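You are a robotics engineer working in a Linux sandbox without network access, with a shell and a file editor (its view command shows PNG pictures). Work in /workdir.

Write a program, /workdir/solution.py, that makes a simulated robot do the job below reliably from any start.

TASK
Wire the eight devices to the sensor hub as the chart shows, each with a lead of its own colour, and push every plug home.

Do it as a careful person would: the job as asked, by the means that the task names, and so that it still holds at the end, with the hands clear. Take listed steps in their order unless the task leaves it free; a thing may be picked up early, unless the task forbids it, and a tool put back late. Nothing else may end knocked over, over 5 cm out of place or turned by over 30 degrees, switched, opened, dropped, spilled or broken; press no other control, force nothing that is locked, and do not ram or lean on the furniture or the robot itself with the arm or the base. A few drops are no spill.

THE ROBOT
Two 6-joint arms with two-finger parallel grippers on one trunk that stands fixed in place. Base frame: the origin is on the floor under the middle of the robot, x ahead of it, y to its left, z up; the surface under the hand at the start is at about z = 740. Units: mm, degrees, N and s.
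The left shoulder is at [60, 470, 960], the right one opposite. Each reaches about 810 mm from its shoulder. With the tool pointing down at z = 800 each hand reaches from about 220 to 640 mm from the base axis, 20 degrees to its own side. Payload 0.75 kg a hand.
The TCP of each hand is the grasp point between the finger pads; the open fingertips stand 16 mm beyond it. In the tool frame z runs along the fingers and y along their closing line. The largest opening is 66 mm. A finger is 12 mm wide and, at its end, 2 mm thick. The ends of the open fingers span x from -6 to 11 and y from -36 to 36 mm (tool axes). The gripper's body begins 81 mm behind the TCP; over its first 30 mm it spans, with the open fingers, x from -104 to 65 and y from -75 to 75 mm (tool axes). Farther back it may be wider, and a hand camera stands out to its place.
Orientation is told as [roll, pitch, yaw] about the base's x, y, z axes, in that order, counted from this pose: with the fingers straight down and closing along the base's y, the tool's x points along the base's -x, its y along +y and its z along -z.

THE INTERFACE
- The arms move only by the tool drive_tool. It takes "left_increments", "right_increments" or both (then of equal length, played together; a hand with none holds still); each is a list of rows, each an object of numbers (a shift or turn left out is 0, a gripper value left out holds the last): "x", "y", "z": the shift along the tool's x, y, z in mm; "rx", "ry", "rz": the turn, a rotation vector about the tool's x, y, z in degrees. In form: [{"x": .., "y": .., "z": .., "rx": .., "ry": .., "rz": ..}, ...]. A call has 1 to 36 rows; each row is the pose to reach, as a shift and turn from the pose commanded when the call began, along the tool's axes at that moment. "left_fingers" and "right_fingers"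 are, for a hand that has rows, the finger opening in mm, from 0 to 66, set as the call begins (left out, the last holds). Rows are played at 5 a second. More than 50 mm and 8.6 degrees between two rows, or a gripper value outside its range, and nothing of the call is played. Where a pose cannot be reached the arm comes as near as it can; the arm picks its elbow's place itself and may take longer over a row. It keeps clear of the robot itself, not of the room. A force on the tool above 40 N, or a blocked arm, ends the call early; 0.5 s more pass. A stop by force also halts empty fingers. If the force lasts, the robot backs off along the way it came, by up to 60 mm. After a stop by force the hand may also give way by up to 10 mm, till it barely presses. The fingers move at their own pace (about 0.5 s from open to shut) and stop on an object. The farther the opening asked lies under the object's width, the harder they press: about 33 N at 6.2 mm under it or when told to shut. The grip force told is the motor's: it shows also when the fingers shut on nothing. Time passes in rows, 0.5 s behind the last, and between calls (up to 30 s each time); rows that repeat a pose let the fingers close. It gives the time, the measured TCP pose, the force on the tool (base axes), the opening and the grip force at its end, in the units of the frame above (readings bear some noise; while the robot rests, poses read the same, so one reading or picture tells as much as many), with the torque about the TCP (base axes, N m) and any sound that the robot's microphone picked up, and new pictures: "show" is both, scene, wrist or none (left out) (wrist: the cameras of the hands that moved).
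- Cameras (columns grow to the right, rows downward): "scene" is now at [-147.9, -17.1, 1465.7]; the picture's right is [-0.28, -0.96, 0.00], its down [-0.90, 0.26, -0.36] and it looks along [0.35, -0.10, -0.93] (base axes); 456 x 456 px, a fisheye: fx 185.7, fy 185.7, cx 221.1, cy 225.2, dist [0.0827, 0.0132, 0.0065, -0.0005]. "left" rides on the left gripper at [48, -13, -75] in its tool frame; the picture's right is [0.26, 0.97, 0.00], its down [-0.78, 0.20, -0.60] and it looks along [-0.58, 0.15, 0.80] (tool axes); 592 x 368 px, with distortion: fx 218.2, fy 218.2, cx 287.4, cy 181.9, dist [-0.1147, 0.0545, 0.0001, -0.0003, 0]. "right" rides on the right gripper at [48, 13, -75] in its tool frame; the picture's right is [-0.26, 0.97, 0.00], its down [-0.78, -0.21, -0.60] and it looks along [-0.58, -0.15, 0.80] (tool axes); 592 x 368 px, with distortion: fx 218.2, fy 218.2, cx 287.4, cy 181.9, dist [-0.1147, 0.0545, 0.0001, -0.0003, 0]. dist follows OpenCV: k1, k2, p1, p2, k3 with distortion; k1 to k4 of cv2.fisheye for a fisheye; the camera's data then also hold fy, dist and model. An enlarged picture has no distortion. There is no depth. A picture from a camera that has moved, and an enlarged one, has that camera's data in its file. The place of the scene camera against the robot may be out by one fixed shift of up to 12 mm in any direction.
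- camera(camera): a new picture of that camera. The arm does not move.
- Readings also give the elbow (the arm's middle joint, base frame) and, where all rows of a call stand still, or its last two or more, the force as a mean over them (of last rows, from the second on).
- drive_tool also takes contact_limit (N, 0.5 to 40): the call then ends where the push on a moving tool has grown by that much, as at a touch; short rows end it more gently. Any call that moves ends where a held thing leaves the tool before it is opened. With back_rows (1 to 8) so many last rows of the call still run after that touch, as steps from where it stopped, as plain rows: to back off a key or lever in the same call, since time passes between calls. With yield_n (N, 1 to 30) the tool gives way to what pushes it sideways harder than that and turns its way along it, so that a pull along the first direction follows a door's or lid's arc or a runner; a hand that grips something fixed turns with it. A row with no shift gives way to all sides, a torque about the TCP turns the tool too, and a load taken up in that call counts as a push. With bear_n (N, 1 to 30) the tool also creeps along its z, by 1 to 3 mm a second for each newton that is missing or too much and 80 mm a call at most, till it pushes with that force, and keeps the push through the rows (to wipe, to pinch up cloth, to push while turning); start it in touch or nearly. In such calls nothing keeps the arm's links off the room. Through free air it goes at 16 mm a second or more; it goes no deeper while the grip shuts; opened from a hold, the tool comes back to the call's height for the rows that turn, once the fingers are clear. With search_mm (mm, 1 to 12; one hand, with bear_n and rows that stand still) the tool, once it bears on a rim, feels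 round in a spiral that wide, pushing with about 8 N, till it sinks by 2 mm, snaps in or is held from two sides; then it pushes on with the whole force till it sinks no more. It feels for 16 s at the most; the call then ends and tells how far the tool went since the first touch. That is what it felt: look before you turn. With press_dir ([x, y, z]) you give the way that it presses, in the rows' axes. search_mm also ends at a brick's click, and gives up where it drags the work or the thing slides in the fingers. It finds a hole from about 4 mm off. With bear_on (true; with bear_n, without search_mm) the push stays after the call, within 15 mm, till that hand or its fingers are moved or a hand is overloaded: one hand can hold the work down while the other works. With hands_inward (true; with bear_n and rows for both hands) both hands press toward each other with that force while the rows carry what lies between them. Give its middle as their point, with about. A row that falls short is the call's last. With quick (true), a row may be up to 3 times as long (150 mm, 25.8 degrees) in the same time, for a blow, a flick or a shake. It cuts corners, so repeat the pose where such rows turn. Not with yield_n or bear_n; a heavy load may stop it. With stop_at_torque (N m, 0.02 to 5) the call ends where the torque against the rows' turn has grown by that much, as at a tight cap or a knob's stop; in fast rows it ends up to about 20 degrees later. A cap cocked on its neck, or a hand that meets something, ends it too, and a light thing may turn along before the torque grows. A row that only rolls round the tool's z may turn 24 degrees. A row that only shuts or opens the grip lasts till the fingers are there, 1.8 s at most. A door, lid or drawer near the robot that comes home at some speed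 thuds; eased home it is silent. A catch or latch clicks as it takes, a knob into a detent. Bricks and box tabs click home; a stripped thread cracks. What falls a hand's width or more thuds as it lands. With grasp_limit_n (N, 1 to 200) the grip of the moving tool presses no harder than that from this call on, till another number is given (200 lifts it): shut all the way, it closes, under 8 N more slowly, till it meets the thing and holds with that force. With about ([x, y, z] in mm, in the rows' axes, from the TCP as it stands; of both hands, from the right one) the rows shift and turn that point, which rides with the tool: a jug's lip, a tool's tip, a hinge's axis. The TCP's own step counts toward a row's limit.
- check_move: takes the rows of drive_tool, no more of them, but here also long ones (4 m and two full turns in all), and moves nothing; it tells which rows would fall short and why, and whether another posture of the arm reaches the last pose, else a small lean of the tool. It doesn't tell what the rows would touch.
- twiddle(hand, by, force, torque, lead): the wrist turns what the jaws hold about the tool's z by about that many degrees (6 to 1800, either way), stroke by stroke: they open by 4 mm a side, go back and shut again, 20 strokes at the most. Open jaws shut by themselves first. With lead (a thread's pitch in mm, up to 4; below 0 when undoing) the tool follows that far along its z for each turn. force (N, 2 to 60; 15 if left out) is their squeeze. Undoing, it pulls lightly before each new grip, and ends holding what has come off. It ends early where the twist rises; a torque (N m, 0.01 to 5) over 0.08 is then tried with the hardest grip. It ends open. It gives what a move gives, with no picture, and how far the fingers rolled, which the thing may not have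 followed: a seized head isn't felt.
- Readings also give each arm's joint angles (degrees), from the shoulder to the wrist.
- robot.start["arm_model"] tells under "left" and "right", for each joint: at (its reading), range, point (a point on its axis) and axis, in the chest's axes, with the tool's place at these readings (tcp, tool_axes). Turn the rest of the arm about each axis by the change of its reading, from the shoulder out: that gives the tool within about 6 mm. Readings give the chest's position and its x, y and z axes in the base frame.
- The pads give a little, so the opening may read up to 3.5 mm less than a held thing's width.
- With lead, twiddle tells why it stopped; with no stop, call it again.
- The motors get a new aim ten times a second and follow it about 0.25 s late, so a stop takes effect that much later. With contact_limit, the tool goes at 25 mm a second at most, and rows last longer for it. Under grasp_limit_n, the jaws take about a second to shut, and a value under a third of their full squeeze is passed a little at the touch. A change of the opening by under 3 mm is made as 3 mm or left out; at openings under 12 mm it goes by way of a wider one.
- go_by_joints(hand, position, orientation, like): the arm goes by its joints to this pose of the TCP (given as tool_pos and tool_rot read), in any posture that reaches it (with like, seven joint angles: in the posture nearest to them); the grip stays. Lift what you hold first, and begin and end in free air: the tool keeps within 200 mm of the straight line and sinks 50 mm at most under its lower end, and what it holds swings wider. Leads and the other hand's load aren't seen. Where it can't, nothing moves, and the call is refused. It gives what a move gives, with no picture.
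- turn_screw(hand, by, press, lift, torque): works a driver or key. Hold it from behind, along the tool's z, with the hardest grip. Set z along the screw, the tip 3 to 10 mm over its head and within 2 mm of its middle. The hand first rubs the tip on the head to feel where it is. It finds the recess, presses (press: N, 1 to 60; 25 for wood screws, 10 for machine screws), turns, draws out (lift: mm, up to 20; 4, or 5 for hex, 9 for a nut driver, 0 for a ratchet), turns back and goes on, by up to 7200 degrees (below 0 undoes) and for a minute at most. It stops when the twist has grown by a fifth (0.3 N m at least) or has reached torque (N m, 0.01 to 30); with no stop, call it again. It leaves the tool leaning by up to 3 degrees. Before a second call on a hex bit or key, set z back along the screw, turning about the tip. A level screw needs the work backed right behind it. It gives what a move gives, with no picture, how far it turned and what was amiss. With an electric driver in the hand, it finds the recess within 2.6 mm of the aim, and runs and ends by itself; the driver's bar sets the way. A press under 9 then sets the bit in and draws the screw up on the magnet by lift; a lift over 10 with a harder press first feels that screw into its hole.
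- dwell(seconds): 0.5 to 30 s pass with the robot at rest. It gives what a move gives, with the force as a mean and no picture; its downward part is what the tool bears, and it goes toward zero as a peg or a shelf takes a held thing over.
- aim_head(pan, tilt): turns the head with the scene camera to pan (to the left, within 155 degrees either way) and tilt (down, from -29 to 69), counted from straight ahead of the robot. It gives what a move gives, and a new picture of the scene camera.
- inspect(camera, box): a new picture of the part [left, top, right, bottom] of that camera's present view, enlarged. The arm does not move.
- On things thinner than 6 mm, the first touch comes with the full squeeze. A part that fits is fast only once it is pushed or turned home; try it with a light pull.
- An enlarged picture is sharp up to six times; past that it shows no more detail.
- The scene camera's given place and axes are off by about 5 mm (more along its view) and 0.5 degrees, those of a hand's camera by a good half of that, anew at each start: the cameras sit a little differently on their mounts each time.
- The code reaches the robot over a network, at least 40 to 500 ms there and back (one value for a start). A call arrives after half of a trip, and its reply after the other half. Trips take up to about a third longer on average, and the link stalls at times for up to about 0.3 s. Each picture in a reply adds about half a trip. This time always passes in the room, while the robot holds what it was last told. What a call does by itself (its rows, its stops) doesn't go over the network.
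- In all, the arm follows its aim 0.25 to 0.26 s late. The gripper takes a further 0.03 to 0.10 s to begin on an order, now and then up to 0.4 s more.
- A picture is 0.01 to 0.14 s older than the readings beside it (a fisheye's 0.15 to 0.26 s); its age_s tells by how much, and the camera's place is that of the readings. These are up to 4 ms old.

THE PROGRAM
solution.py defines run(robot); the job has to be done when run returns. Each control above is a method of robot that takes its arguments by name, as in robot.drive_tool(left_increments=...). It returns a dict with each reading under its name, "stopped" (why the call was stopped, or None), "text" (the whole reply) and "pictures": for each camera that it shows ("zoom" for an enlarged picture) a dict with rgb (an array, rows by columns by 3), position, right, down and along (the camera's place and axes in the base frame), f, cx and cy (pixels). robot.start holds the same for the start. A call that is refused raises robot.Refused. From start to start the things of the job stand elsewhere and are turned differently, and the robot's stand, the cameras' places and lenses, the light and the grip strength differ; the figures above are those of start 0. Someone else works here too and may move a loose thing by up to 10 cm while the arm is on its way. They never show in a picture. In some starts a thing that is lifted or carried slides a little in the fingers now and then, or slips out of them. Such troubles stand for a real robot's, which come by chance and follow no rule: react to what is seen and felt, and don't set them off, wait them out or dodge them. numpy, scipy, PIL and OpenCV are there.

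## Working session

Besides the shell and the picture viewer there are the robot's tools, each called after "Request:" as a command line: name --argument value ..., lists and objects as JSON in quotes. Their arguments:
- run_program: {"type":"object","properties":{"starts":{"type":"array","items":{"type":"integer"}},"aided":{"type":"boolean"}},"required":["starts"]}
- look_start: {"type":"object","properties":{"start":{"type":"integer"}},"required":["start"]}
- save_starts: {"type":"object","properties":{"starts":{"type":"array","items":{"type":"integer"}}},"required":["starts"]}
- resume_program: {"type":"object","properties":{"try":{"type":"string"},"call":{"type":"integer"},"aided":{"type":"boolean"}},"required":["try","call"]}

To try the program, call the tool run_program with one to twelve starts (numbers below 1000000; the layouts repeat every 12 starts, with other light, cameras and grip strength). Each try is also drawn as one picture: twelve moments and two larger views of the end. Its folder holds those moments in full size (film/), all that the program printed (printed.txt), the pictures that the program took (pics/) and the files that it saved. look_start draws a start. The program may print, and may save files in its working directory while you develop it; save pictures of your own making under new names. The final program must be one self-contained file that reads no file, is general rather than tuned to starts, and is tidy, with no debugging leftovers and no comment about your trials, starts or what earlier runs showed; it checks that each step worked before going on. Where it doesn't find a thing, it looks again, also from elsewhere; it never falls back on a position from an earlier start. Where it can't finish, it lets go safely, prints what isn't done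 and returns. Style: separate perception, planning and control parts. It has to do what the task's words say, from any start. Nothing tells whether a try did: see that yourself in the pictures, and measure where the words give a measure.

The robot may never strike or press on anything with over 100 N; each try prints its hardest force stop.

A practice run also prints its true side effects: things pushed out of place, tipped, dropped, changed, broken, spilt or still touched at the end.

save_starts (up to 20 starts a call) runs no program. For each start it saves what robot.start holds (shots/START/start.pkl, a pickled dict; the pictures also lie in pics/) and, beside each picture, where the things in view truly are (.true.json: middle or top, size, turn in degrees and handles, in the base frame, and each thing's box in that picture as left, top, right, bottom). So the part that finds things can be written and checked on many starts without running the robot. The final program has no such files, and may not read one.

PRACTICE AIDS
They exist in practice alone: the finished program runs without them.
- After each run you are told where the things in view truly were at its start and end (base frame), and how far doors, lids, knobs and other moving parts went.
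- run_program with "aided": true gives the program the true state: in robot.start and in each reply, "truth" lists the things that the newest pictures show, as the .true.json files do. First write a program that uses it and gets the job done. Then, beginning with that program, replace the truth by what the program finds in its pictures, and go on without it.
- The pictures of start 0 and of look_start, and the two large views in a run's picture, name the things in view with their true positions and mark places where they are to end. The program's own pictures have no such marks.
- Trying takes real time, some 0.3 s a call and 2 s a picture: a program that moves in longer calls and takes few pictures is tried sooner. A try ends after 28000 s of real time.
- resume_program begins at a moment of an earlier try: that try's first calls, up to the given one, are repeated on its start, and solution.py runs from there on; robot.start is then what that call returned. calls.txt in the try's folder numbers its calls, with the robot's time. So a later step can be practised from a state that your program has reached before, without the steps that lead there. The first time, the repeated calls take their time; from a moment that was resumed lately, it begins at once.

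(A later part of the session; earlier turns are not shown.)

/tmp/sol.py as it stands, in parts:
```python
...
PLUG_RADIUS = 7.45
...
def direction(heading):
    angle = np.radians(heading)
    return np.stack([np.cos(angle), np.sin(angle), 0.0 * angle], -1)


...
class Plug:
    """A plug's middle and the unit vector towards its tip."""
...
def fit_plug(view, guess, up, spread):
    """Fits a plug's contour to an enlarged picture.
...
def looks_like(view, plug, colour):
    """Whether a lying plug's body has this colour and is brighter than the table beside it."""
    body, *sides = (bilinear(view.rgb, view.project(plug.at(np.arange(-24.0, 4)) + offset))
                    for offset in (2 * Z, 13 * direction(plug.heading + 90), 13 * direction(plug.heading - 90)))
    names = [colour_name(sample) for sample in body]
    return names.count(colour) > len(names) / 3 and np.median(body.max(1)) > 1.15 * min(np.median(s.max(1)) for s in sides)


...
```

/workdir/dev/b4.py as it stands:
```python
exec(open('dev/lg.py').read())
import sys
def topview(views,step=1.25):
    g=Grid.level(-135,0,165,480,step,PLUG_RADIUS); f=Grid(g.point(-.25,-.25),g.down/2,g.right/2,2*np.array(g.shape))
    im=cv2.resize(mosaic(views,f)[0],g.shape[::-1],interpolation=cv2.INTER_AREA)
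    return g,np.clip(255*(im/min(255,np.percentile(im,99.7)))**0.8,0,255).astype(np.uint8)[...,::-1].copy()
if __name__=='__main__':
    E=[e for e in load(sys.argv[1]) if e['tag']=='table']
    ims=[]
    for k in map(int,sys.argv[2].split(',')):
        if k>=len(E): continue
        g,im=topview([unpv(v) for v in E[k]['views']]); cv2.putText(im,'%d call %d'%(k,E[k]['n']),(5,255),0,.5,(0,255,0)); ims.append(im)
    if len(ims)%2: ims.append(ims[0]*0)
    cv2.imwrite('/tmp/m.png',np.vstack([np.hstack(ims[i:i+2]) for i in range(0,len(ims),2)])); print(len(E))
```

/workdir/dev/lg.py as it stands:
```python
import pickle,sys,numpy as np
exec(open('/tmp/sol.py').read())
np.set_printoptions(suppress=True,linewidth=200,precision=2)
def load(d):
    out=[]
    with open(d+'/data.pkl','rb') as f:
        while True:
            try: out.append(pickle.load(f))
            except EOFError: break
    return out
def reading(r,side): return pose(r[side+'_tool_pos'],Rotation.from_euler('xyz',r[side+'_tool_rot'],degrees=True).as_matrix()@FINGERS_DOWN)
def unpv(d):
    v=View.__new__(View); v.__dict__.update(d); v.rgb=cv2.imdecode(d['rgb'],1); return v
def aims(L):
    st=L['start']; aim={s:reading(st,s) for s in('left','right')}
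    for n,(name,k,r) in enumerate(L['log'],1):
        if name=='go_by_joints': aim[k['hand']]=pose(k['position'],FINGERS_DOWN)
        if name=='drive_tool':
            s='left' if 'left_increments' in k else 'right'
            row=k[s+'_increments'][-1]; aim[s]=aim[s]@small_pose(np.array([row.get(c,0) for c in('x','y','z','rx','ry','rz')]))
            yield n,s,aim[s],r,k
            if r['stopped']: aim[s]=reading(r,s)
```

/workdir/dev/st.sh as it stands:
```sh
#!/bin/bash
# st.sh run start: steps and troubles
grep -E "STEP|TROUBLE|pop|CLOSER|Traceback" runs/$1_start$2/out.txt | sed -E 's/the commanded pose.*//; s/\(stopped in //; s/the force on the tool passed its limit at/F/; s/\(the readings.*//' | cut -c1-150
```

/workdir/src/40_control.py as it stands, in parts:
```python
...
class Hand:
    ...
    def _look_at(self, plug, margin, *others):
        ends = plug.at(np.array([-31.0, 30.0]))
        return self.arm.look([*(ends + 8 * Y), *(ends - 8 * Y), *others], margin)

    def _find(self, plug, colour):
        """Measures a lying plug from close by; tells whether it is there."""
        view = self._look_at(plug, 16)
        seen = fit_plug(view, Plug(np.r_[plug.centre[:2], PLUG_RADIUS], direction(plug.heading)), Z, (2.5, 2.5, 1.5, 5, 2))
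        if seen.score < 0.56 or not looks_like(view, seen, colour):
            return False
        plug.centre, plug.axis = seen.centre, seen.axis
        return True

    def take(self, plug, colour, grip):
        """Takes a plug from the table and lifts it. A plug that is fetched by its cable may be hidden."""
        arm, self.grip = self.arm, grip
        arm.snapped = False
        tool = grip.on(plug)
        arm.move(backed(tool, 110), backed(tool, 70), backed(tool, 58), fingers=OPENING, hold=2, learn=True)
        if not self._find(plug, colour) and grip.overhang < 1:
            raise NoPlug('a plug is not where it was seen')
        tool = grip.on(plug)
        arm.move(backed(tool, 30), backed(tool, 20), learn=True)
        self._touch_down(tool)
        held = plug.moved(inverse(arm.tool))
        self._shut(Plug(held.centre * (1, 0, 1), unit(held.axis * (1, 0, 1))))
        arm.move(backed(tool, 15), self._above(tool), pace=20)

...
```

View /tmp/m.png

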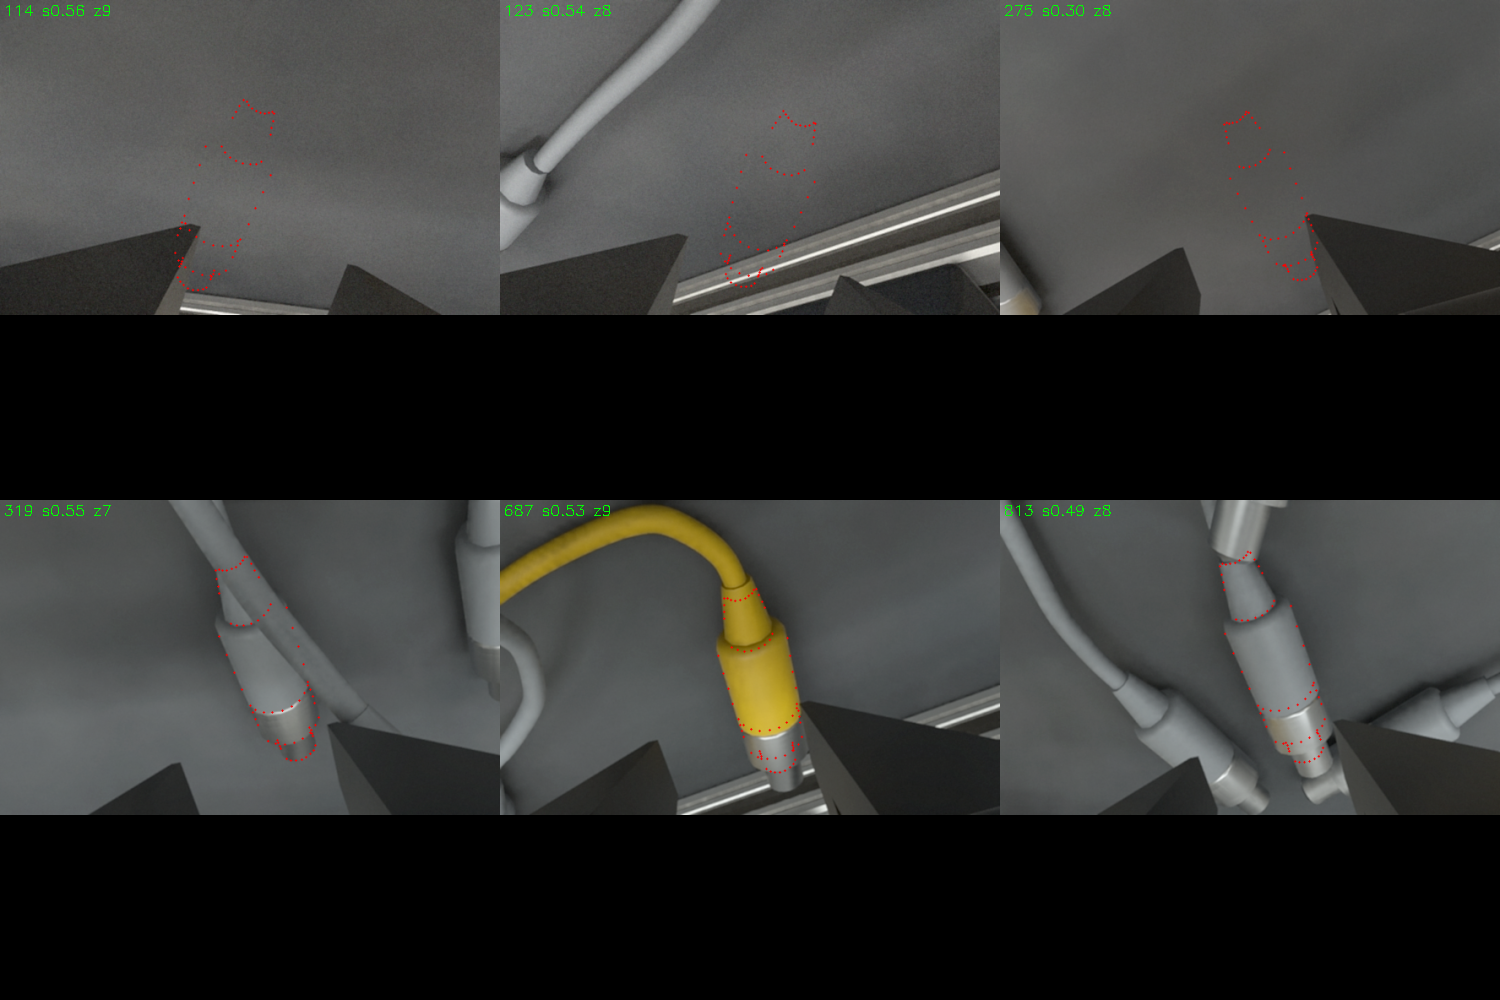

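```bash
cd /workdir; python - <<'E'
p='src/40_control.py'; s=open(p).read()
a=s.index("    def _find(self"); b=s.index("    def take(self")
s=s[:a]+'''    def _find(self, plug, colour):
        """Measures a lying plug from close by, which may be propped up on something; tells whether it is there."""
        view, flat = self._look_at(plug, 16), Plug(np.r_[plug.centre[:2], PLUG_RADIUS], direction(plug.heading))
        for spread, least_score in (((2.5, 2.5, 1.5, 5, 2), 0.62), ((3, 2.5, 5, 5, 8), 0.56)):
            seen = fit_plug(view, flat, Z, spread)
            if seen.score > least_score and looks_like(view, seen, colour):
                plug.centre, plug.axis = seen.centre, seen.axis
                return True
        return False

'''+s[b:]
open(p,'w').write(s)
E
bash dev/mk.sh dev/rec.py
python - <<'E'
import os,time; os.chdir('/workdir')
exec(open('dev/lg.py').read())
for s in (28,29,33):
    d=f'runs/018_start{s}'; E=[e for e in load(d) if e['tag']=='fit' and e['spread'][1]==4 and e['result'][2]<0.63]
    for e in E:
        v=unpv(e['view']); g=Plug(*e['guess'][:2]); t=time.time()
        R=[fit_plug(v,g,Z,sp) for sp in((2.5, 2.5, 1.5, 5, 2),(3, 2.5, 5, 5, 8))]
        print(s,e['n'],['%.2f z%.0f p%.0f %s'%(r.score,r.centre[2],np.degrees(r.axis[2]),[c[0] for c in('yellow','grey') if looks_like(v,r,c)]) for r in R],'%.1fs'%(time.time()-t))
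E
sed -i 's/return dict(s.r,stopped=None,text=.snap.)/s.r["left_ft_force"]=s.r["right_ft_force"]=np.zeros(3); return dict(s.r,stopped=None,text="snap")/' dev/mock.py; timeout 500 python dev/mock2.py 0 4
```

```text
28 114 ['0.54 z9 p2 []', '0.52 z11 p9 []'] 0.8s
28 123 ['0.48 z9 p2 []', "0.51 z11 p4 ['g']"] 0.9s
28 275 ['0.30 z8 p-0 []', '0.29 z10 p-12 []'] 1.1s
29 319 ["0.53 z7 p0 ['g']", "0.54 z7 p0 ['g']"] 1.2s
29 328 ["0.58 z7 p0 ['g']", "0.57 z7 p0 ['g']"] 0.9s
29 456 ['0.38 z7 p-1 []', '0.36 z8 p12 []'] 0.8s
29 521 ["0.56 z7 p-1 ['g']", "0.56 z6 p-0 ['g']"] 0.8s
29 540 ["0.44 z8 p-0 ['g']", "0.44 z7 p3 ['g']"] 0.8s
29 565 ["0.32 z7 p1 ['g']", "0.30 z9 p13 ['g']"] 0.9s
29 687 ["0.50 z8 p3 ['y']", "0.85 z11 p11 ['y']"] 1.0s
29 696 ["0.48 z8 p3 ['y']", "0.79 z11 p11 ['y']"] 1.0s
29 705 ["0.52 z10 p3 ['y']", "0.78 z11 p11 ['y']"] 0.9s
29 721 ['0.26 z9 p1 []', '0.27 z8 p-6 []'] 0.7s
29 734 ['0.28 z9 p-1 []', '0.26 z10 p-7 []'] 0.7s
29 813 ["0.46 z7 p2 ['g']", "0.74 z10 p9 ['g']"] 0.8s
29 822 ["0.50 z6 p-0 ['g']", "0.70 z10 p10 ['g']"] 0.8s
29 831 ["0.45 z8 p1 ['g']", "0.74 z10 p10 ['g']"] 0.8s
29 867 ["0.56 z10 p4 ['g']", "0.77 z9 p7 ['g']"] 0.7s
33 365 ['0.35 z7 p0 []', '0.36 z8 p-15 []'] 0.8s
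33 386 ["0.62 z7 p0 ['g']", "0.62 z7 p0 ['g']"] 1.0s
33 414 ['0.39 z9 p0 []', '0.40 z11 p2 []'] 1.0s
33 476 ["0.32 z8 p-2 ['g']", "0.34 z11 p-3 ['g']"] 0.9s
33 485 ['0.31 z7 p3 []', "0.32 z8 p5 ['g']"] 1.0s
33 497 ["0.39 z8 p1 ['g']", "0.40 z8 p3 ['g']"] 0.9s
33 506 ["0.39 z9 p2 ['g']", '0.40 z11 p-4 []'] 1.0s
33 515 ["0.41 z7 p0 ['g']", "0.41 z7 p4 ['g']"] 0.8s
33 552 ["0.47 z8 p2 ['g']", "0.44 z10 p-14 ['g']"] 0.8s
33 564 ["0.40 z8 p-2 ['g']", "0.42 z9 p-9 ['g']"] 0.8s
33 630 ["0.61 z8 p-0 ['y', 'g']", "0.61 z8 p-0 ['y', 'g']"] 0.8s
33 642 ["0.62 z8 p0 ['y', 'g']", "0.62 z8 p-0 ['y', 'g']"] 1.0s
33 654 ["0.59 z9 p-0 ['y']", "0.60 z9 p-0 ['y']"] 1.0s

layout 0
W405 L25/0/0 h0 c0 b14; S333>-100,372@0 L10/0/0 h0 c0 b31; W-405 R22/8/0 h0 c3 b12; S-344>-120,-372@0 R10/0/0 h0 c0 b17; W335 L25/0/0 h0 c0 b20; S236>-90,300@0 L10/0/0 h0 c0 b37; W-335 R22/8/0 h0 c2 b14; S-238>-110,-300@0 R10/0/0 h0 c0 b24; W265 L25/0/0 h0 c0 b27; S119>-110,232@0 L10/0/0 h0 c0 b43; W-265 R25/0/0 h0 c0 b20; W-126 R25/0/0 h0 c0 b30; W195 L25/0/0 h0 c0 b35; W126 L32/0/0 h0 c1 b37; W-195 R25/0/0 h0 c0 b27; W54 R25/0/35 h0 c2 b12; W-18 L28/0/35 h0 c5 b15; W-54 R16/0/16 h0 c2 b15; W18 L25/0/35 h0 c2 b12; W-90 R16/0/8 h0 c3 b11; W90 L25/0/16 h0 c0 b18; 8 of 8 devices are wired.
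1711 381 9s

layout 1
W335 L25/0/0 h0 c0 b19; S275>-110,300@0 L10/0/0 h0 c0 b33; W-335 R25/0/0 h0 c0 b16; S-235>-90,-300@0 R26/0/0 h0 c1 b27; W265 L25/0/0 h0 c0 b25; S161>-90,232@0 L26/0/0 h0 c1 b29; S-184>-90,-264@43 R10/0/0 h0 c2 b38; W-265 R25/0/0 h0 c0 b23; W-126 R25/0/0 h0 c0 b38; W195 L25/0/0 h0 c0 b33; W126 L25/0/0 h0 c0 b41; W-195 R25/0/0 h0 c0 b30; W54 R28/0/35 h0 c4 b13; W-18 L28/0/35 h0 c3 b12; W-54 R25/0/16 h0 c0 b25; W18 L25/0/29 h0 c2 b17; W-405 R25/8/0 h0 c2 b12; W-90 R25/0/8 h0 c1 b14; W405 L25/0/0 h0 c0 b13; W90 L25/0/8 h0 c0 b22; 8 of 8 devices are wired.
1662 366 8s

layout 2
W405 L25/0/0 h0 c0 b14; S344>-90,372@9 L18/0/0 h0 c1 b21; W335 L25/0/0 h0 c0 b20; S248>-120,300@0 L10/0/0 h0 c0 b36; W-335 R22/8/0 h0 c4 b10; S-260>-130,-300@0 R10/0/0 h0 c0 b23; W265 L25/0/0 h0 c1 b12; S146>-100,232@0 L10/0/0 h0 c0 b36; W-265 R25/0/0 h0 c0 b22; W-126 R25/0/0 h0 c0 b26; W195 L25/0/0 h0 c0 b34; W126 L25/8/8 h0 c2 b32; W-195 R25/0/0 h0 c0 b25; W54 R28/0/35 h0 c4 b13; W-18 L25/0/35 h0 c4 b16; W-54 R16/0/23 h0 c2 b15; W18 L28/0/29 h0 c2 b16; W90 L22/0/16 h0 c1 b15; W-405 R16/0/23 h0 c2 b14; W-90 R25/0/8 h0 c0 b16; 8 of 8 devices are wired.
1649 366 10s

layout 3
W335 L25/0/0 h0 c0 b17; S287>-90,300@0 L26/0/0 h0 c1 b20; W-335 R25/0/0 h0 c0 b14; S-223>-120,-300@0 R10/0/0 h0 c0 b31; W265 L25/0/0 h0 c0 b20; S156>-90,232@0 L10/0/0 h0 c0 b42; W-265 R25/0/0 h0 c0 b20; W-126 R25/0/0 h0 c0 b31; W195 L25/0/0 h0 c0 b35; W126 L32/0/0 h0 c2 b40; W-195 R25/0/0 h0 c0 b27; W54 R25/0/35 h0 c2 b12; W-18 L28/0/35 h0 c5 b15; W-54 R25/0/8 h0 c0 b22; W18 L25/0/35 h0 c2 b12; W-405 R16/0/23 h0 c2 b18; W-90 R16/0/8 h0 c1 b17; W405 L25/0/0 h0 c1 b13; W90 L19/0/23 h0 c1 b15; 8 of 8 devices are wired.
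1593 351 9s
```

Request:
run_program --starts '[34,35,36,37,38,39,40,41]'

```text
start 34: the program ran to its end; ended at 1436 s after 864 calls; force stops 2, the hardest at 40 N; side effects: none; picture: runs/019_start34/film.png
truly, at the start (base frame, mm): yellow lead middle [349.0, 358.0, 745.0]; yellow plug middle [463.0, 386.0, 748.0], turned 112.0 degrees; yellow plug middle [474.0, 348.0, 747.0], turned 83.0 degrees; grey lead middle [362.0, 276.0, 743.0]; grey plug middle [488.0, 249.0, 747.0], turned -110.0 degrees; grey plug middle [471.0, 213.0, 747.0], turned -110.0 degrees; yellow lead middle [288.0, 130.0, 743.0]; yellow plug middle [417.0, 139.0, 747.0], turned -96.0 degrees; yellow plug middle [413.0, 94.0, 747.0], turned -96.0 degrees; grey lead middle [303.0, 61.0, 743.0]; grey plug middle [428.0, 45.0, 747.0], turned -108.0 degrees; grey plug middle [414.0, 2.0, 747.0], turned -108.0 degrees; grey lead middle [271.0, -98.0, 743.0]; grey plug middle [393.0, -58.0, 747.0], turned -82.0 degrees; grey plug middle [399.0, -104.0, 747.0], turned -82.0 degrees; yellow lead middle [369.0, -162.0, 743.0]
truly, at the end (base frame, mm): yellow lead middle [353.0, 361.0, 745.0]; yellow plug middle [473.0, 376.0, 748.0], turned 102.0 degrees; yellow plug middle [476.0, 345.0, 747.0], turned 79.0 degrees; grey lead middle [400.0, 333.0, 755.0]; grey plug middle [528.0, 305.0, 782.0], turned -90.0 degrees; grey plug middle [476.0, 233.0, 747.0], turned -128.0 degrees; yellow lead middle [427.0, 93.0, 763.0]; yellow plug middle [528.0, 235.0, 782.0], turned -90.0 degrees; yellow plug middle [528.0, -48.0, 783.0], turned -90.0 degrees; grey lead middle [396.0, 90.0, 753.0]; grey plug middle [484.0, 117.0, 752.0], turned -60.0 degrees; grey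 plug middle [526.0, 97.0, 782.0], turned -92.0 degrees; grey lead middle [422.0, -100.0, 762.0]; grey plug middle [528.0, 24.0, 782.0], turned -89.0 degrees; grey plug middle [528.0, -225.0, 783.0], turned -90.0 degrees; yellow lead middle [416.0, -232.0, 768.0]
Trying again: a plug is not where it was seen.
A plug of the grey lead from device 4 from the left to port 1 has come out.
Trying again: a plug is not where it was seen.
Trying again: the left arm was stopped (stopped in row 5 (left hand): the force on the tool passed its limit at 40 N (the readings are from after the stop); the commanded pose is now the measured one).
Trying again: a plug is not where it was seen.
Trying again: the fingers missed a plug.
Trying again: the fingers missed a plug.
Not done: the yellow lead from device 1 from the left to port 2.
Not done: the grey lead from device 2 from the left to port 4.
Not done: the grey lead from device 4 from the left to port 1.
Not done: the grey lead from device 7 from the left to port 6.
Not done: the yellow lead from device 8 from the left to port 7.
3 of 8 devices are wired.

start 35: the program ran to its end; ended at 1406 s after 829 calls; force stops 0; side effects: none; picture: runs/019_start35/film.png
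truly, at the start (base frame, mm): yellow lead middle [367.0, 347.0, 758.0]; yellow plug middle [457.0, 423.0, 747.0], turned 133.0 degrees; yellow plug middle [488.0, 381.0, 747.0], turned 103.0 degrees; grey lead middle [349.0, 299.0, 755.0]; grey plug middle [469.0, 254.0, 747.0], turned 68.0 degrees; grey plug middle [445.0, 222.0, 747.0], turned 51.0 degrees; yellow lead middle [349.0, 157.0, 743.0]; yellow plug middle [476.0, 133.0, 747.0], turned -111.0 degrees; yellow plug middle [460.0, 90.0, 747.0], turned -111.0 degrees; grey lead middle [304.0, 26.0, 743.0]; grey plug middle [430.0, 26.0, 747.0], turned -100.0 degrees; grey plug middle [422.0, -19.0, 747.0], turned -100.0 degrees; grey lead middle [302.0, -138.0, 743.0]; grey plug middle [396.0, -71.0, 747.0], turned -74.0 degrees; grey plug middle [437.0, -110.0, 747.0], turned -74.0 degrees; yellow lead middle [327.0, -153.0, 748.0]
truly, at the end (base frame, mm): yellow lead middle [366.0, 416.0, 765.0]; yellow plug middle [475.0, 365.0, 747.0], turned 71.0 degrees; yellow plug middle [486.0, 387.0, 752.0], turned 34.0 degrees; grey lead middle [392.0, 354.0, 760.0]; grey plug middle [528.0, 305.0, 781.0], turned 80.0 degrees; grey plug middle [393.0, 228.0, 752.0], turned -141.0 degrees; yellow lead middle [406.0, 191.0, 750.0]; yellow plug middle [528.0, 235.0, 782.0], turned -90.0 degrees; yellow plug middle [521.0, 214.0, 747.0], turned -65.0 degrees; grey lead middle [407.0, 134.0, 763.0]; grey plug middle [528.0, 165.0, 783.0], turned -91.0 degrees; grey plug middle [528.0, 96.0, 782.0], turned -91.0 degrees; grey lead middle [378.0, -193.0, 749.0]; grey plug middle [417.0, -51.0, 747.0], turned -37.0 degrees; grey plug middle [528.0, -225.0, 782.0], turned -90.0 degrees; yellow lead middle [450.0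, -204.0, 766.0]
Trying again: the fingers missed a plug.
Trying again: the left arm cannot reach a pose.
Trying again: a plug is not where it was seen.
Trying again: the fingers missed a plug.
Trying again: a plug has shifted in the fingers.
Trying again: a plug is not where it was seen.
Not done: the yellow lead from device 1 from the left to port 2.
Not done: the grey lead from device 2 from the left to port 4.
Not done: the yellow lead from device 3 from the left to port 5.
Not done: the grey lead from device 5 from the left to port 3.
Not done: the yellow lead from device 6 from the left to port 8.
Not done: the yellow lead from device 8 from the left to port 7.
2 of 8 devices are wired.

start 36: the program ran to its end; ended at 1465 s after 857 calls; force stops 1, the hardest at 40 N; side effects: none; picture: runs/019_start36/film.png
truly, at the start (base frame, mm): yellow lead middle [328.0, 282.0, 743.0]; yellow plug middle [436.0, 346.0, 747.0], turned -70.0 degrees; yellow plug middle [452.0, 303.0, 747.0], turned -70.0 degrees; grey lead middle [332.0, 206.0, 743.0]; grey plug middle [452.0, 251.0, 747.0], turned -80.0 degrees; grey plug middle [460.0, 206.0, 747.0], turned -80.0 degrees; yellow lead middle [291.0, 91.0, 743.0]; yellow plug middle [413.0, 134.0, 747.0], turned -81.0 degrees; yellow plug middle [421.0, 89.0, 747.0], turned -81.0 degrees; grey lead middle [371.0, 56.0, 744.0]; grey plug middle [494.0, 31.0, 747.0], turned -111.0 degrees; grey plug middle [478.0, -11.0, 747.0], turned -114.0 degrees; grey lead middle [292.0, -121.0, 743.0]; grey plug middle [408.0, -67.0, 747.0], turned -73.0 degrees; grey plug middle [420.0, -111.0, 747.0], turned -80.0 degrees; yellow lead middle [339.0, -184.0, 743.0]
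truly, at the end (base frame, mm): yellow lead middle [402.0, 402.0, 753.0]; yellow plug middle [528.0, 375.0, 782.0], turned -90.0 degrees; yellow plug middle [485.0, 315.0, 747.0], turned -121.0 degrees; grey lead middle [403.0, 330.0, 753.0]; grey plug middle [528.0, 305.0, 782.0], turned -90.0 degrees; grey plug middle [492.0, 240.0, 747.0], turned -128.0 degrees; yellow lead middle [396.0, 229.0, 753.0]; yellow plug middle [528.0, 235.0, 782.0], turned -90.0 degrees; yellow plug middle [510.0, 179.0, 749.0], turned -105.0 degrees; grey lead middle [418.0, 143.0, 756.0]; grey plug middle [495.0, 99.0, 752.0], turned -107.0 degrees; grey plug middle [528.0, 95.0, 783.0], turned -89.0 degrees; grey lead middle [422.0, -101.0, 764.0]; grey plug middle [528.0, 24.0, 782.0], turned -89.0 degrees; grey plug middle [528.0, -225.0, 783.0], turned -90.0 degrees; yellow lead middle [406.0, -226.0, 762.0]
Trying again: the left arm was stopped (stopped in row 8 (left hand): the force on the tool passed its limit at 40 N (the readings are from after the stop); the commanded pose is now the measured one).
A plug of the grey lead from device 4 from the left to port 1 has come out.
Trying again: a plug is not where it was seen.
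Trying again: a plug is not where it was seen.
Not done: the yellow lead from device 1 from the left to port 2.
Not done: the grey lead from device 2 from the left to port 4.
Not done: the yellow lead from device 3 from the left to port 5.
Not done: the grey lead from device 4 from the left to port 1.
Not done: the grey lead from device 7 from the left to port 6.
Not done: the yellow lead from device 8 from the left to port 7.
2 of 8 devices are wired.

start 37: the program ran to its end; ended at 1376 s after 914 calls; force stops 0; side effects: none; picture: runs/019_start37/film.png
truly, at the start (base frame, mm): yellow lead middle [373.0, 335.0, 743.0]; yellow plug middle [486.0, 389.0, 747.0], turned -75.0 degrees; yellow plug middle [498.0, 344.0, 747.0], turned -75.0 degrees; grey lead middle [298.0, 233.0, 743.0]; grey plug middle [414.0, 287.0, 747.0], turned -75.0 degrees; grey plug middle [425.0, 242.0, 747.0], turned -75.0 degrees; yellow lead middle [359.0, 153.0, 743.0]; yellow plug middle [486.0, 178.0, 747.0], turned -89.0 degrees; yellow plug middle [487.0, 132.0, 747.0], turned -89.0 degrees; grey lead middle [338.0, 51.0, 743.0]; grey plug middle [460.0, 82.0, 747.0], turned -86.0 degrees; grey lead middle [321.0, -112.0, 744.0]; grey plug middle [449.0, -81.0, 747.0], turned -82.0 degrees; grey plug middle [442.0, -112.0, 747.0], turned -78.0 degrees; yellow lead middle [293.0, -160.0, 744.0]; yellow plug middle [413.0, -192.0, 747.0], turned -116.0 degrees
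truly, at the end (base frame, mm): yellow lead middle [441.0, 218.0, 770.0]; yellow plug middle [528.0, 375.0, 782.0], turned -90.0 degrees; yellow plug middle [528.0, 60.0, 783.0], turned -91.0 degrees; grey lead middle [438.0, 147.0, 768.0]; grey plug middle [528.0, 305.0, 783.0], turned -90.0 degrees; grey plug middle [528.0, -11.0, 783.0], turned -91.0 degrees; yellow lead middle [426.0, 95.0, 766.0]; yellow plug middle [528.0, 235.0, 782.0], turned -90.0 degrees; yellow plug middle [528.0, -47.0, 782.0], turned -92.0 degrees; grey lead middle [408.0, 131.0, 758.0]; grey plug middle [528.0, 165.0, 782.0], turned -89.0 degrees; grey plug middle [528.0, 96.0, 782.0], turned -91.0 degrees; grey lead middle [437.0, -92.0, 761.0]; grey plug middle [528.0, 25.0, 781.0], turned -90.0 degrees; grey plug middle [528.0, -224.0, 781.0], turned -92.0 degrees; yellow lead middle [417.0, -198.0, 758.0]
Trying again: the fingers missed a plug.
8 of 8 devices are wired.

start 38: the program ran to its end; ended at 1579 s after 912 calls; force stops 0; side effects: none; picture: runs/019_start38/film.png
truly, at the start (base frame, mm): yellow lead middle [354.0, 316.0, 743.0]; yellow plug middle [472.0, 359.0, 747.0], turned -81.0 degrees; yellow plug middle [479.0, 313.0, 747.0], turned -80.0 degrees; grey lead middle [291.0, 185.0, 746.0]; grey plug middle [393.0, 267.0, 747.0], turned -60.0 degrees; grey plug middle [414.0, 218.0, 748.0], turned -62.0 degrees; yellow lead middle [303.0, 210.0, 745.0]; yellow plug middle [421.0, 159.0, 747.0], turned -119.0 degrees; yellow plug middle [393.0, 116.0, 747.0], turned -127.0 degrees; grey lead middle [379.0, 12.0, 743.0]; grey plug middle [471.0, 98.0, 747.0], turned -58.0 degrees; grey lead middle [315.0, -135.0, 743.0];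 grey plug middle [428.0, -74.0, 747.0], turned -74.0 degrees; grey plug middle [437.0, -109.0, 747.0], turned -67.0 degrees; yellow lead middle [298.0, -206.0, 744.0]; yellow plug middle [428.0, -198.0, 747.0], turned -91.0 degrees
truly, at the end (base frame, mm): yellow lead middle [441.0, 219.0, 772.0]; yellow plug middle [528.0, 375.0, 782.0], turned -90.0 degrees; yellow plug middle [528.0, 61.0, 783.0], turned -92.0 degrees; grey lead middle [437.0, 145.0, 770.0]; grey plug middle [528.0, 305.0, 782.0], turned -90.0 degrees; grey plug middle [528.0, -11.0, 783.0], turned -91.0 degrees; yellow lead middle [426.0, 92.0, 765.0]; yellow plug middle [527.0, 234.0, 783.0], turned -88.0 degrees; yellow plug middle [528.0, -48.0, 782.0], turned -91.0 degrees; grey lead middle [408.0, 130.0, 760.0]; grey plug middle [528.0, 165.0, 782.0], turned -90.0 degrees; grey plug middle [528.0, 96.0, 781.0], turned -90.0 degrees; grey lead middle [423.0, -99.0, 759.0]; grey plug middle [528.0, 25.0, 781.0], turned -91.0 degrees; grey plug middle [528.0, -225.0, 782.0], turned -90.0 degrees; yellow lead middle [409.0, -232.0, 756.0]
A plug of the yellow lead from device 6 from the left to port 8 has come out.
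A plug of the yellow lead from device 6 from the left to port 8 has come out.
Trying again: the fingers landed on something.
Trying again: the right arm was stopped (stopped in row 6 (right hand): the held thing left the tool; the commanded pose is now the measured one).
Trying again: the fingers landed on something.
8 of 8 devices are wired.

start 39: the program ran to its end; ended at 1535 s after 922 calls; force stops 2, the hardest at 40 N; side effects: none; picture: runs/019_start39/film.png
truly, at the start (base frame, mm): yellow lead middle [373.0, 443.0, 743.0]; yellow plug middle [486.0, 390.0, 747.0], turned -126.0 degrees; yellow plug middle [460.0, 352.0, 747.0], turned -126.0 degrees; grey lead middle [363.0, 272.0, 743.0]; grey plug middle [487.0, 302.0, 747.0], turned -86.0 degrees; grey plug middle [489.0, 257.0, 747.0], turned -87.0 degrees; yellow lead middle [351.0, 176.0, 743.0]; yellow plug middle [475.0, 173.0, 747.0], turned -110.0 degrees; yellow plug middle [475.0, 126.0, 747.0], turned -103.0 degrees; grey lead middle [333.0, 22.0, 743.0]; grey plug middle [459.0, 23.0, 747.0], turned -100.0 degrees; grey lead middle [286.0, -65.0, 743.0]; grey plug middle [414.0, -70.0, 747.0], turned -102.0 degrees; grey plug middle [404.0, -115.0, 747.0], turned -102.0 degrees; yellow lead middle [358.0, -180.0, 744.0]; yellow plug middle [489.0, -159.0, 747.0], turned -91.0 degrees
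truly, at the end (base frame, mm): yellow lead middle [373.0, 444.0, 743.0]; yellow plug middle [485.0, 390.0, 747.0], turned -126.0 degrees; yellow plug middle [461.0, 352.0, 747.0], turned -127.0 degrees; grey lead middle [451.0, 46.0, 774.0]; grey plug middle [416.0, 161.0, 768.0], turned -103.0 degrees; grey plug middle [528.0, -11.0, 783.0], turned -88.0 degrees; yellow lead middle [426.0, 100.0, 766.0]; yellow plug middle [528.0, 234.0, 782.0], turned -87.0 degrees; yellow plug middle [528.0, -47.0, 782.0], turned -93.0 degrees; grey lead middle [414.0, 157.0, 759.0]; grey plug middle [526.0, 166.0, 783.0], turned -91.0 degrees; grey plug middle [528.0, 97.0, 782.0], turned -91.0 degrees; grey lead middle [335.0, -167.0, 752.0]; grey plug middle [440.0, -219.0, 749.0], turned -111.0 degrees; grey plug middle [440.0, -132.0, 751.0], turned -11.0 degrees; yellow lead middle [414.0, -215.0, 757.0]
Trying again: a plug has shifted in the fingers.
Trying again: the right arm was stopped (stopped in row 6 (right hand): the held thing left the tool; the commanded pose is now the measured one).
Trying again: a plug has shifted in the fingers.
Trying again: a plug is not where it was seen.
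Trying again: a plug is not where it was seen.
Trying again: a plug does not go into its socket.
A plug of the grey lead from device 2 from the left to port 4 has come out.
Trying again: the left arm was stopped (stopped in row 8 (left hand): the force on the tool passed its limit at 40 N (the readings are from after the stop); the commanded pose is now the measured one).
A plug of the grey lead from device 5 from the left to port 3 has come out.
Trying again: the left arm was stopped (stopped in row 13 (left hand): the force on the tool passed its limit at 40 N (the readings are from after the stop); the commanded pose is now the measured one).
A plug of the grey lead from device 5 from the left to port 3 has come out.
Trying again: the fingers landed on something.
Not done: the yellow lead from device 1 from the left to port 2.
Not done: the grey lead from device 2 from the left to port 4.
Not done: the grey lead from device 5 from the left to port 3.
Not done: the yellow lead from device 8 from the left to port 7.
4 of 8 devices are wired.

start 40: the program ran to its end; ended at 1272 s after 808 calls; force stops 0; side effects: none; picture: runs/019_start40/film.png
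truly, at the start (base frame, mm): yellow lead middle [322.0, 289.0, 743.0]; yellow plug middle [431.0, 350.0, 747.0], turned -71.0 degrees; yellow plug middle [446.0, 306.0, 747.0], turned -71.0 degrees; grey lead middle [325.0, 264.0, 748.0]; grey plug middle [444.0, 272.0, 748.0], turned 101.0 degrees; grey plug middle [449.0, 234.0, 747.0], turned 73.0 degrees; yellow lead middle [296.0, 163.0, 743.0]; yellow plug middle [422.0, 145.0, 747.0], turned -108.0 degrees; yellow plug middle [413.0, 106.0, 747.0], turned -108.0 degrees; grey lead middle [279.0, 60.0, 743.0]; grey plug middle [404.0, 43.0, 747.0], turned -109.0 degrees; grey plug middle [389.0, -1.0, 747.0], turned -109.0 degrees; grey lead middle [351.0, -42.0, 743.0]; grey plug middle [476.0, -9.0, 747.0], turned -93.0 degrees; grey plug middle [474.0, -55.0, 747.0], turned -93.0 degrees; yellow lead middle [330.0, -122.0, 743.0]
truly, at the end (base frame, mm): yellow lead middle [441.0, 218.0, 771.0]; yellow plug middle [528.0, 375.0, 782.0], turned -90.0 degrees; yellow plug middle [528.0, 60.0, 782.0], turned -91.0 degrees; grey lead middle [437.0, 145.0, 772.0]; grey plug middle [528.0, -11.0, 782.0], turned 88.0 degrees; grey plug middle [528.0, 304.0, 783.0], turned 91.0 degrees; yellow lead middle [425.0, 91.0, 766.0]; yellow plug middle [528.0, 234.0, 781.0], turned -88.0 degrees; yellow plug middle [528.0, -48.0, 782.0], turned -90.0 degrees; grey lead middle [408.0, 131.0, 760.0]; grey plug middle [528.0, 165.0, 782.0], turned -90.0 degrees; grey plug middle [528.0, 96.0, 782.0], turned -91.0 degrees; grey lead middle [423.0, -105.0, 762.0]; grey plug middle [528.0, 24.0, 783.0], turned -90.0 degrees; grey plug middle [528.0, -225.0, 782.0], turned -90.0 degrees; yellow lead middle [407.0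, -225.0, 758.0]
Trying again: the fingers missed a plug.
Trying again: a plug has shifted in the fingers.
Trying again: a plug is not where it was seen.
8 of 8 devices are wired.

start 41: the program ran to its end; ended at 1317 s after 852 calls; force stops 0; side effects: none; picture: runs/019_start41/film.png
truly, at the start (base frame, mm): yellow lead middle [311.0, 336.0, 743.0]; yellow plug middle [432.0, 370.0, 747.0], turned -85.0 degrees; yellow plug middle [436.0, 324.0, 747.0], turned -85.0 degrees; grey lead middle [369.0, 227.0, 743.0]; grey plug middle [495.0, 249.0, 747.0], turned -90.0 degrees; grey plug middle [495.0, 203.0, 747.0], turned -90.0 degrees; yellow lead middle [336.0, 163.0, 743.0]; yellow plug middle [466.0, 165.0, 747.0], turned -100.0 degrees; yellow plug middle [458.0, 120.0, 747.0], turned -100.0 degrees; grey lead middle [280.0, -19.0, 745.0]; grey plug middle [400.0, 31.0, 747.0], turned -73.0 degrees; grey plug middle [402.0, -16.0, 748.0], turned -79.0 degrees; grey lead middle [333.0, -58.0, 743.0]; grey plug middle [459.0, -71.0, 747.0], turned -105.0 degrees; grey plug middle [448.0, -116.0, 747.0], turned -104.0 degrees; yellow lead middle [283.0, -247.0, 745.0]
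truly, at the end (base frame, mm): yellow lead middle [469.0, 206.0, 779.0]; yellow plug middle [528.0, 373.0, 782.0], turned -86.0 degrees; yellow plug middle [528.0, 60.0, 783.0], turned -91.0 degrees; grey lead middle [438.0, 148.0, 765.0]; grey plug middle [527.0, 305.0, 782.0], turned -90.0 degrees; grey plug middle [528.0, -11.0, 783.0], turned -93.0 degrees; yellow lead middle [426.0, 97.0, 760.0]; yellow plug middle [528.0, 234.0, 781.0], turned -88.0 degrees; yellow plug middle [528.0, -47.0, 782.0], turned -92.0 degrees; grey lead middle [412.0, 113.0, 757.0]; grey plug middle [528.0, 165.0, 781.0], turned -90.0 degrees; grey plug middle [528.0, 96.0, 782.0], turned -90.0 degrees; grey lead middle [422.0, -100.0, 761.0]; grey plug middle [528.0, 23.0, 782.0], turned -89.0 degrees; grey plug middle [528.0, -225.0, 783.0], turned -90.0 degrees; yellow lead middle [416.0, -204.0, 761.0]
Trying again: the fingers missed a plug.
8 of 8 devices are wired.
```

```bash
cd /workdir; for s in 36 41; do echo == $s; bash dev/st.sh 019 $s | sed 's/ s1.00//; s/hazard/hz/; s/STEP //' ; done
```

```text
== 36
48 80s 8 right (-141,-388,7 h13 s0.78) -> -405.0 spot 0 lean 22 roll 8/0 hz 0.0 cost 3.5 
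76 125s 8 right (-134,-313,7 h49 s0.75) -> (-100,-368,7 h35) spot 0 lean 10 roll 0/0 hz 0.3 cost 0.3 
95 156s 8 right (-42,-331,7 h32 s0.84) -> (-90,-368,7 h25) spot -44 lean 10 roll 0/0 hz 0.0 cost 2.2 
114 189s 8 right (-64,-346,7 h29 s0.81) -> (-100,-368,7 h35) spot -9 lean 18 roll 0/0 hz 0.0 cost 1.1 
133 221s 8 right (-57,-320,7 h41 s0.85) -> (-90,-368,7 h29) spot -9 lean 18 roll 0/0 hz 0.0 cost 1.1 
152 252s 8 right (-40,-330,7 h31 s0.86) -> (-90,-368,7 h24) spot -44 lean 10 roll 0/0 hz 0.0 cost 2.2 
171 284s 8 right (-34,-348,7 h30 s0.83) -> (-90,-368,7 h28) spot -56 lean 10 roll 0/0 hz 0.0 cost 2.5 
189 315s 1 left (-110,377,7 h20 s0.88) -> 405.0 spot 0 lean 25 roll 0/0 hz 0.0 cost 0.0 
216 358s 1 left (-32,346,7 h-8 s0.75) -> (-90,368,7 h-8) spot -56 lean 10 roll 0/0 hz 0.0 cost 2.5 
234 389s 1 left (-74,350,7 h-20 s0.87) -> (-100,368,7 h-35) spot 0 lean 18 roll 0/0 hz 0.0 cost 0.3 
251 418s 1 left (-54,326,7 h-40 s0.84) -> (-90,368,7 h-30) spot -22 lean 10 roll 0/0 hz 0.0 cost 1.6 
268 448s 1 left (-34,350,7 h-22 s0.82) -> (-90,368,7 h-26) spot -56 lean 10 roll 0/0 hz 0.0 cost 2.5 
285 478s 1 left (-78,350,7 h-30 s0.87) -> (-100,368,7 h-35) spot 0 lean 18 roll 0/0 hz 0.0 cost 0.2 
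302 508s 1 left (-48,341,7 h-32 s0.80) -> (-90,368,7 h-33) spot -44 lean 10 roll 0/0 hz 0.0 cost 2.2 
320 540s 2 left (-88,282,7 h10 s0.84) -> 335.0 spot 0 lean 25 roll 0/0 hz 0.0 cost 0.0 
345 582s 2 left (-30,245,7 h-21 s0.81) -> (-90,300,7 h-3) spot -44 lean 18 roll 0/0 hz 0.0 cost 2.3 
363 613s 2 left (-33,274,7 h-28 s0.78) -> (-90,300,7 h-22) spot -55 lean 10 roll 0/0 hz 0.0 cost 2.5 
381 645s 2 left (-33,270,7 h-30 s0.80) -> (-90,300,7 h-21) spot -55 lean 10 roll 0/0 hz 0.0 cost 2.5 
399 677s 2 left (-36,278,7 h-22 s0.84) -> (-90,300,7 h-25) spot -56 lean 10 roll 0/0 hz 0.0 cost 2.5 
417 708s 2 left (-75,275,7 h-31 s0.83) -> (-100,300,7 h-35) spot 0 lean 18 roll 0/0 hz 0.0 cost 0.1 
435 738s 2 left (-189,222,7 h-81 s0.80) -> (-100,300,7 h-35) spot 0 lean 10 roll 0/0 hz 0.0 cost 0.0 
453 770s 7 right (-118,-276,7 h31 s0.78) -> -335.0 spot 0 lean 22 roll 8/0 hz 0.0 cost 2.0 
481 815s 7 right (-28,-246,7 h22 s0.72) -> (-90,-300,7 h5) spot -56 lean 18 roll 0/0 hz 0.0 cost 2.6 
499 845s 3 left (-129,166,7 h10 s0.88) -> 265.0 spot 0 lean 25 roll 0/0 hz 0.0 cost 0.0 
525 889s 3 left (-64,149,7 h-29 s0.78) -> (-90,228,7 h-13) spot 0 lean 10 roll 0/0 hz 0.1 cost 0.1 
544 922s 3 left (-81,156,7 h-29 s0.80) -> (-90,228,7 h-20) spot 0 lean 10 roll 0/0 hz 0.0 cost 0.0 
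562 953s 6 right (-80,-169,7 h0 s0.86) -> -265.0 spot 0 lean 25 roll 0/0 hz 0.0 cost 0.0 
593 1003s 3 left (-72,216,7 h-0 s0.87) -> (-90,228,7 h-24) spot 0 lean 18 roll 0/0 hz 0.0 cost 0.1 
611 1035s 3 left (-76,203,7 h-19 s0.87) -> (-90,228,7 h-28) spot 0 lean 18 roll 0/0 hz 0.0 cost 0.1 
629 1066s 3 left (-86,188,7 h-28 s0.80) -> (-90,228,7 h-31) spot 0 lean 10 roll 0/0 hz 0.0 cost 0.0 
646 1097s 3 left (-90,180,7 h-30 s0.85) -> (-90,228,7 h-31) spot 0 lean 10 roll 0/0 hz 0.0 cost 0.0 
664 1129s 6 right (-39,-120,7 h31 s0.87) -> -126.0 spot 0 lean 25 roll 0/0 hz 0.0 cost 0.0 
692 1176s 4 left (-50,101,7 h-51 s0.82) -> 195.0 spot 0 lean 25 roll 8/0 hz 0.0 cost 1.8 
719 1222s 4 left (-99,101,7 h-43 s0.73) -> 126.0 spot 0 lean 25 roll 0/0 hz 0.0 cost 0.0 
746 1267s 5 right (-123,-82,7 h10 s0.81) -> -195.0 spot 0 lean 25 roll 0/0 hz 0.0 cost 0.0 
773 1311s 5 right (-86,-26,7 h51 s0.78) -> 54.0 spot 0 lean 28 roll 0/35 hz 0.0 cost 2.8 
801 1360s 3 left (-75,185,7 h-28 s0.77) -> (-90,228,7 h-19) spot -43 lean 18 roll 0/0 hz 0.0 cost 2.3 
811 1383s    ! ['heard: pop, thud'] stopped in row 8 (left hand): F 40 N 
811 1383s TROUBLE the left arm was stopped row 8 (left hand): F 40 N 
821 1395s 4 left (-22,130,7 h-42 s0.61) -> (-100,168,7 h-25) spot -22 lean 26 roll 8/0 hz 0.0 cost 4.1 
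839 1428s 4 left (-52,132,7 h-12 s0.63) -> 195.0 spot 0 lean 28 roll 0/0 hz 0.0 cost 0.2 
841 1437s TROUBLE a plug is not where it was seen
848 1446s 4 left (-52,132,7 h-12 s0.55) -> 195.0 spot 0 lean 28 roll 0/0 hz 2.0 cost 2.2 
850 1455s TROUBLE a plug is not where it was seen
== 41
48 72s 1 left (-114,401,7 h9 s0.83) -> 405.0 spot 0 lean 25 roll 0/0 hz 0.0 cost 0.9 
74 109s 2 left (-48,280,7 h-0 s0.86) -> 335.0 spot 0 lean 28 roll 0/0 hz 0.0 cost 0.2 
99 147s 7 right (-63,-282,7 h1 s0.84) -> -335.0 spot 0 lean 25 roll 0/0 hz 0.0 cost 0.4 
127 187s 3 left (-76,196,7 h-10 s0.88) -> 265.0 spot 0 lean 25 roll 0/0 hz 0.0 cost 0.0 
154 228s 3 left (-28,158,7 h-21 s0.84) -> (-160,220,7 h-3) spot 0 lean 26 roll 0/0 hz 0.0 cost 0.8 
173 258s 2 left (-30,215,7 h-21 s0.79) -> (-160,272,7 h-10) spot -43 lean 18 roll 0/0 hz 0.0 cost 2.3 
191 286s 2 left (-120,216,7 h-50 s0.65) -> (-220,300,7 h-35) spot 0 lean 10 roll 0/0 hz 4.0 cost 4.0 
208 312s 1 left (-28,257,7 h-31 s0.75) -> (-80,380,7 h12) spot -139 lean 26 roll 8/0 hz 1.0 cost 7.5 
226 342s 2 left (-248,185,7 h-92 s0.77) -> (-150,292,7 h-35) spot -56 lean 10 roll 0/0 hz 0.0 cost 2.5 
244 372s 2 left (-204,218,7 h-80 s0.65) -> (-150,288,7 h-35) spot 11 lean 10 roll 0/0 hz 1.1 cost 2.2 
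261 401s 2 left (-201,222,7 h-78 s0.64) -> (-160,292,7 h-35) spot 11 lean 10 roll 0/0 hz 0.0 cost 1.1 
279 431s 2 left (-192,240,7 h-70 s0.71) -> (-160,292,7 h-35) spot 0 lean 10 roll 0/0 hz 0.0 cost 0.0 
297 460s 3 left (-228,188,7 h-100 s0.86) -> (-110,228,7 h-35) spot 0 lean 10 roll 0/0 hz 0.0 cost 0.0 
315 492s 3 left (-114,216,7 h-41 s0.87) -> (-120,232,7 h-35) spot 0 lean 10 roll 0/0 hz 0.0 cost 0.0 
333 520s 3 left (-128,212,7 h-42 s0.82) -> (-110,228,7 h-35) spot 0 lean 10 roll 0/0 hz 0.0 cost 0.0 
351 548s 3 left (-117,214,7 h-41 s0.88) -> (-110,228,7 h-35) spot 0 lean 10 roll 0/0 hz 0.0 cost 0.0 
369 576s 3 left (-117,212,7 h-40 s0.87) -> (-100,228,7 h-35) spot 0 lean 10 roll 0/0 hz 0.0 cost 0.0 
387 605s 6 right (-136,-168,7 h60 s0.86) -> -265.0 spot 0 lean 25 roll 0/0 hz 0.3 cost 0.5 
416 649s 6 right (-146,-128,7 h58 s0.82) -> -126.0 spot 0 lean 22 roll 0/0 hz 0.0 cost 0.1 
442 689s 4 left (-142,62,7 h19 s0.82) -> 195.0 spot 0 lean 25 roll 0/0 hz 0.0 cost 0.0 
469 730s 4 left (-135,-4,7 h-49 s0.75) -> 126.0 spot 0 lean 25 roll 0/-8 hz 1.0 cost 1.1 
495 770s 5 right (-94,-85,7 h-11 s0.75) -> -195.0 spot 0 lean 25 roll 0/0 hz 0.0 cost 0.0 
524 812s 5 right (-46,-43,7 h39 s0.77) -> 54.0 spot 0 lean 28 roll 0/35 hz 0.0 cost 2.8 
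552 856s 3 left (-108,212,7 h-40 s0.79) -> (-110,232,7 h-35) spot -22 lean 10 roll 0/0 hz 0.0 cost 1.6 
570 884s 3 left (-120,209,7 h-40 s0.83) -> (-100,232,7 h-35) spot -22 lean 10 roll 0/0 hz 0.0 cost 1.6 
588 912s 3 left (-128,191,7 h-50 s0.79) -> (-90,232,7 h-35) spot -55 lean 10 roll 0/0 hz 0.0 cost 2.5 
606 941s 3 left (-90,226,7 h-9 s0.85) -> (-100,240,7 h-35) spot 11 lean 10 roll 0/0 hz 0.1 cost 1.2 
625 972s 3 left (-98,230,7 h-9 s0.78) -> (-80,232,7 h-35) spot -109 lean 10 roll 0/0 hz 0.0 cost 3.5 
633 987s TROUBLE the fingers missed a plug
640 994s 3 left (-100,232,7 h-9 s0.82) -> (-80,232,7 h-35) spot -22 lean 10 roll 0/0 hz 0.0 cost 1.6 
659 1024s 3 left (-81,228,7 h-1 s0.77) -> -18.0 spot 0 lean 25 roll 0/-35 hz 1.7 cost 6.0 
687 1067s 7 right (-82,-436,7 h-62 s0.75) -> -54.0 spot 0 lean 25 roll 0/8 hz 0.0 cost 0.1 
713 1109s 2 left (-30,294,7 h17 s0.69) -> 18.0 spot 0 lean 32 roll -8/-29 hz 2.1 cost 6.3 
736 1146s 1 left (-129,484,7 h81 s0.82) -> 90.0 spot 0 lean 25 roll 0/-16 hz 0.0 cost 0.4 
762 1188s 8 right (-132,-406,7 h-19 s0.82) -> (-150,-408,7 h-19) spot -43 lean 10 roll 0/0 hz 0.0 cost 2.3 
780 1213s 8 right (-148,-410,7 h-21 s0.83) -> (-170,-412,7 h-26) spot -43 lean 10 roll 0/0 hz 0.0 cost 2.2 
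798 1238s 8 right (-165,-418,7 h-29 s0.85) -> -405.0 spot 0 lean 25 roll 0/0 hz 0.0 cost 0.2 
824 1275s 8 right (-51,-366,7 h9 s0.82) -> -90.0 spot 0 lean 25 roll -8/0 hz 0.0 cost 3.5 
```

```bash
cd /workdir; python dev/b4.py runs/019_start36 2,4,6,8,10,12,14,16 2>&1 | tail -3
```

```text
41
```

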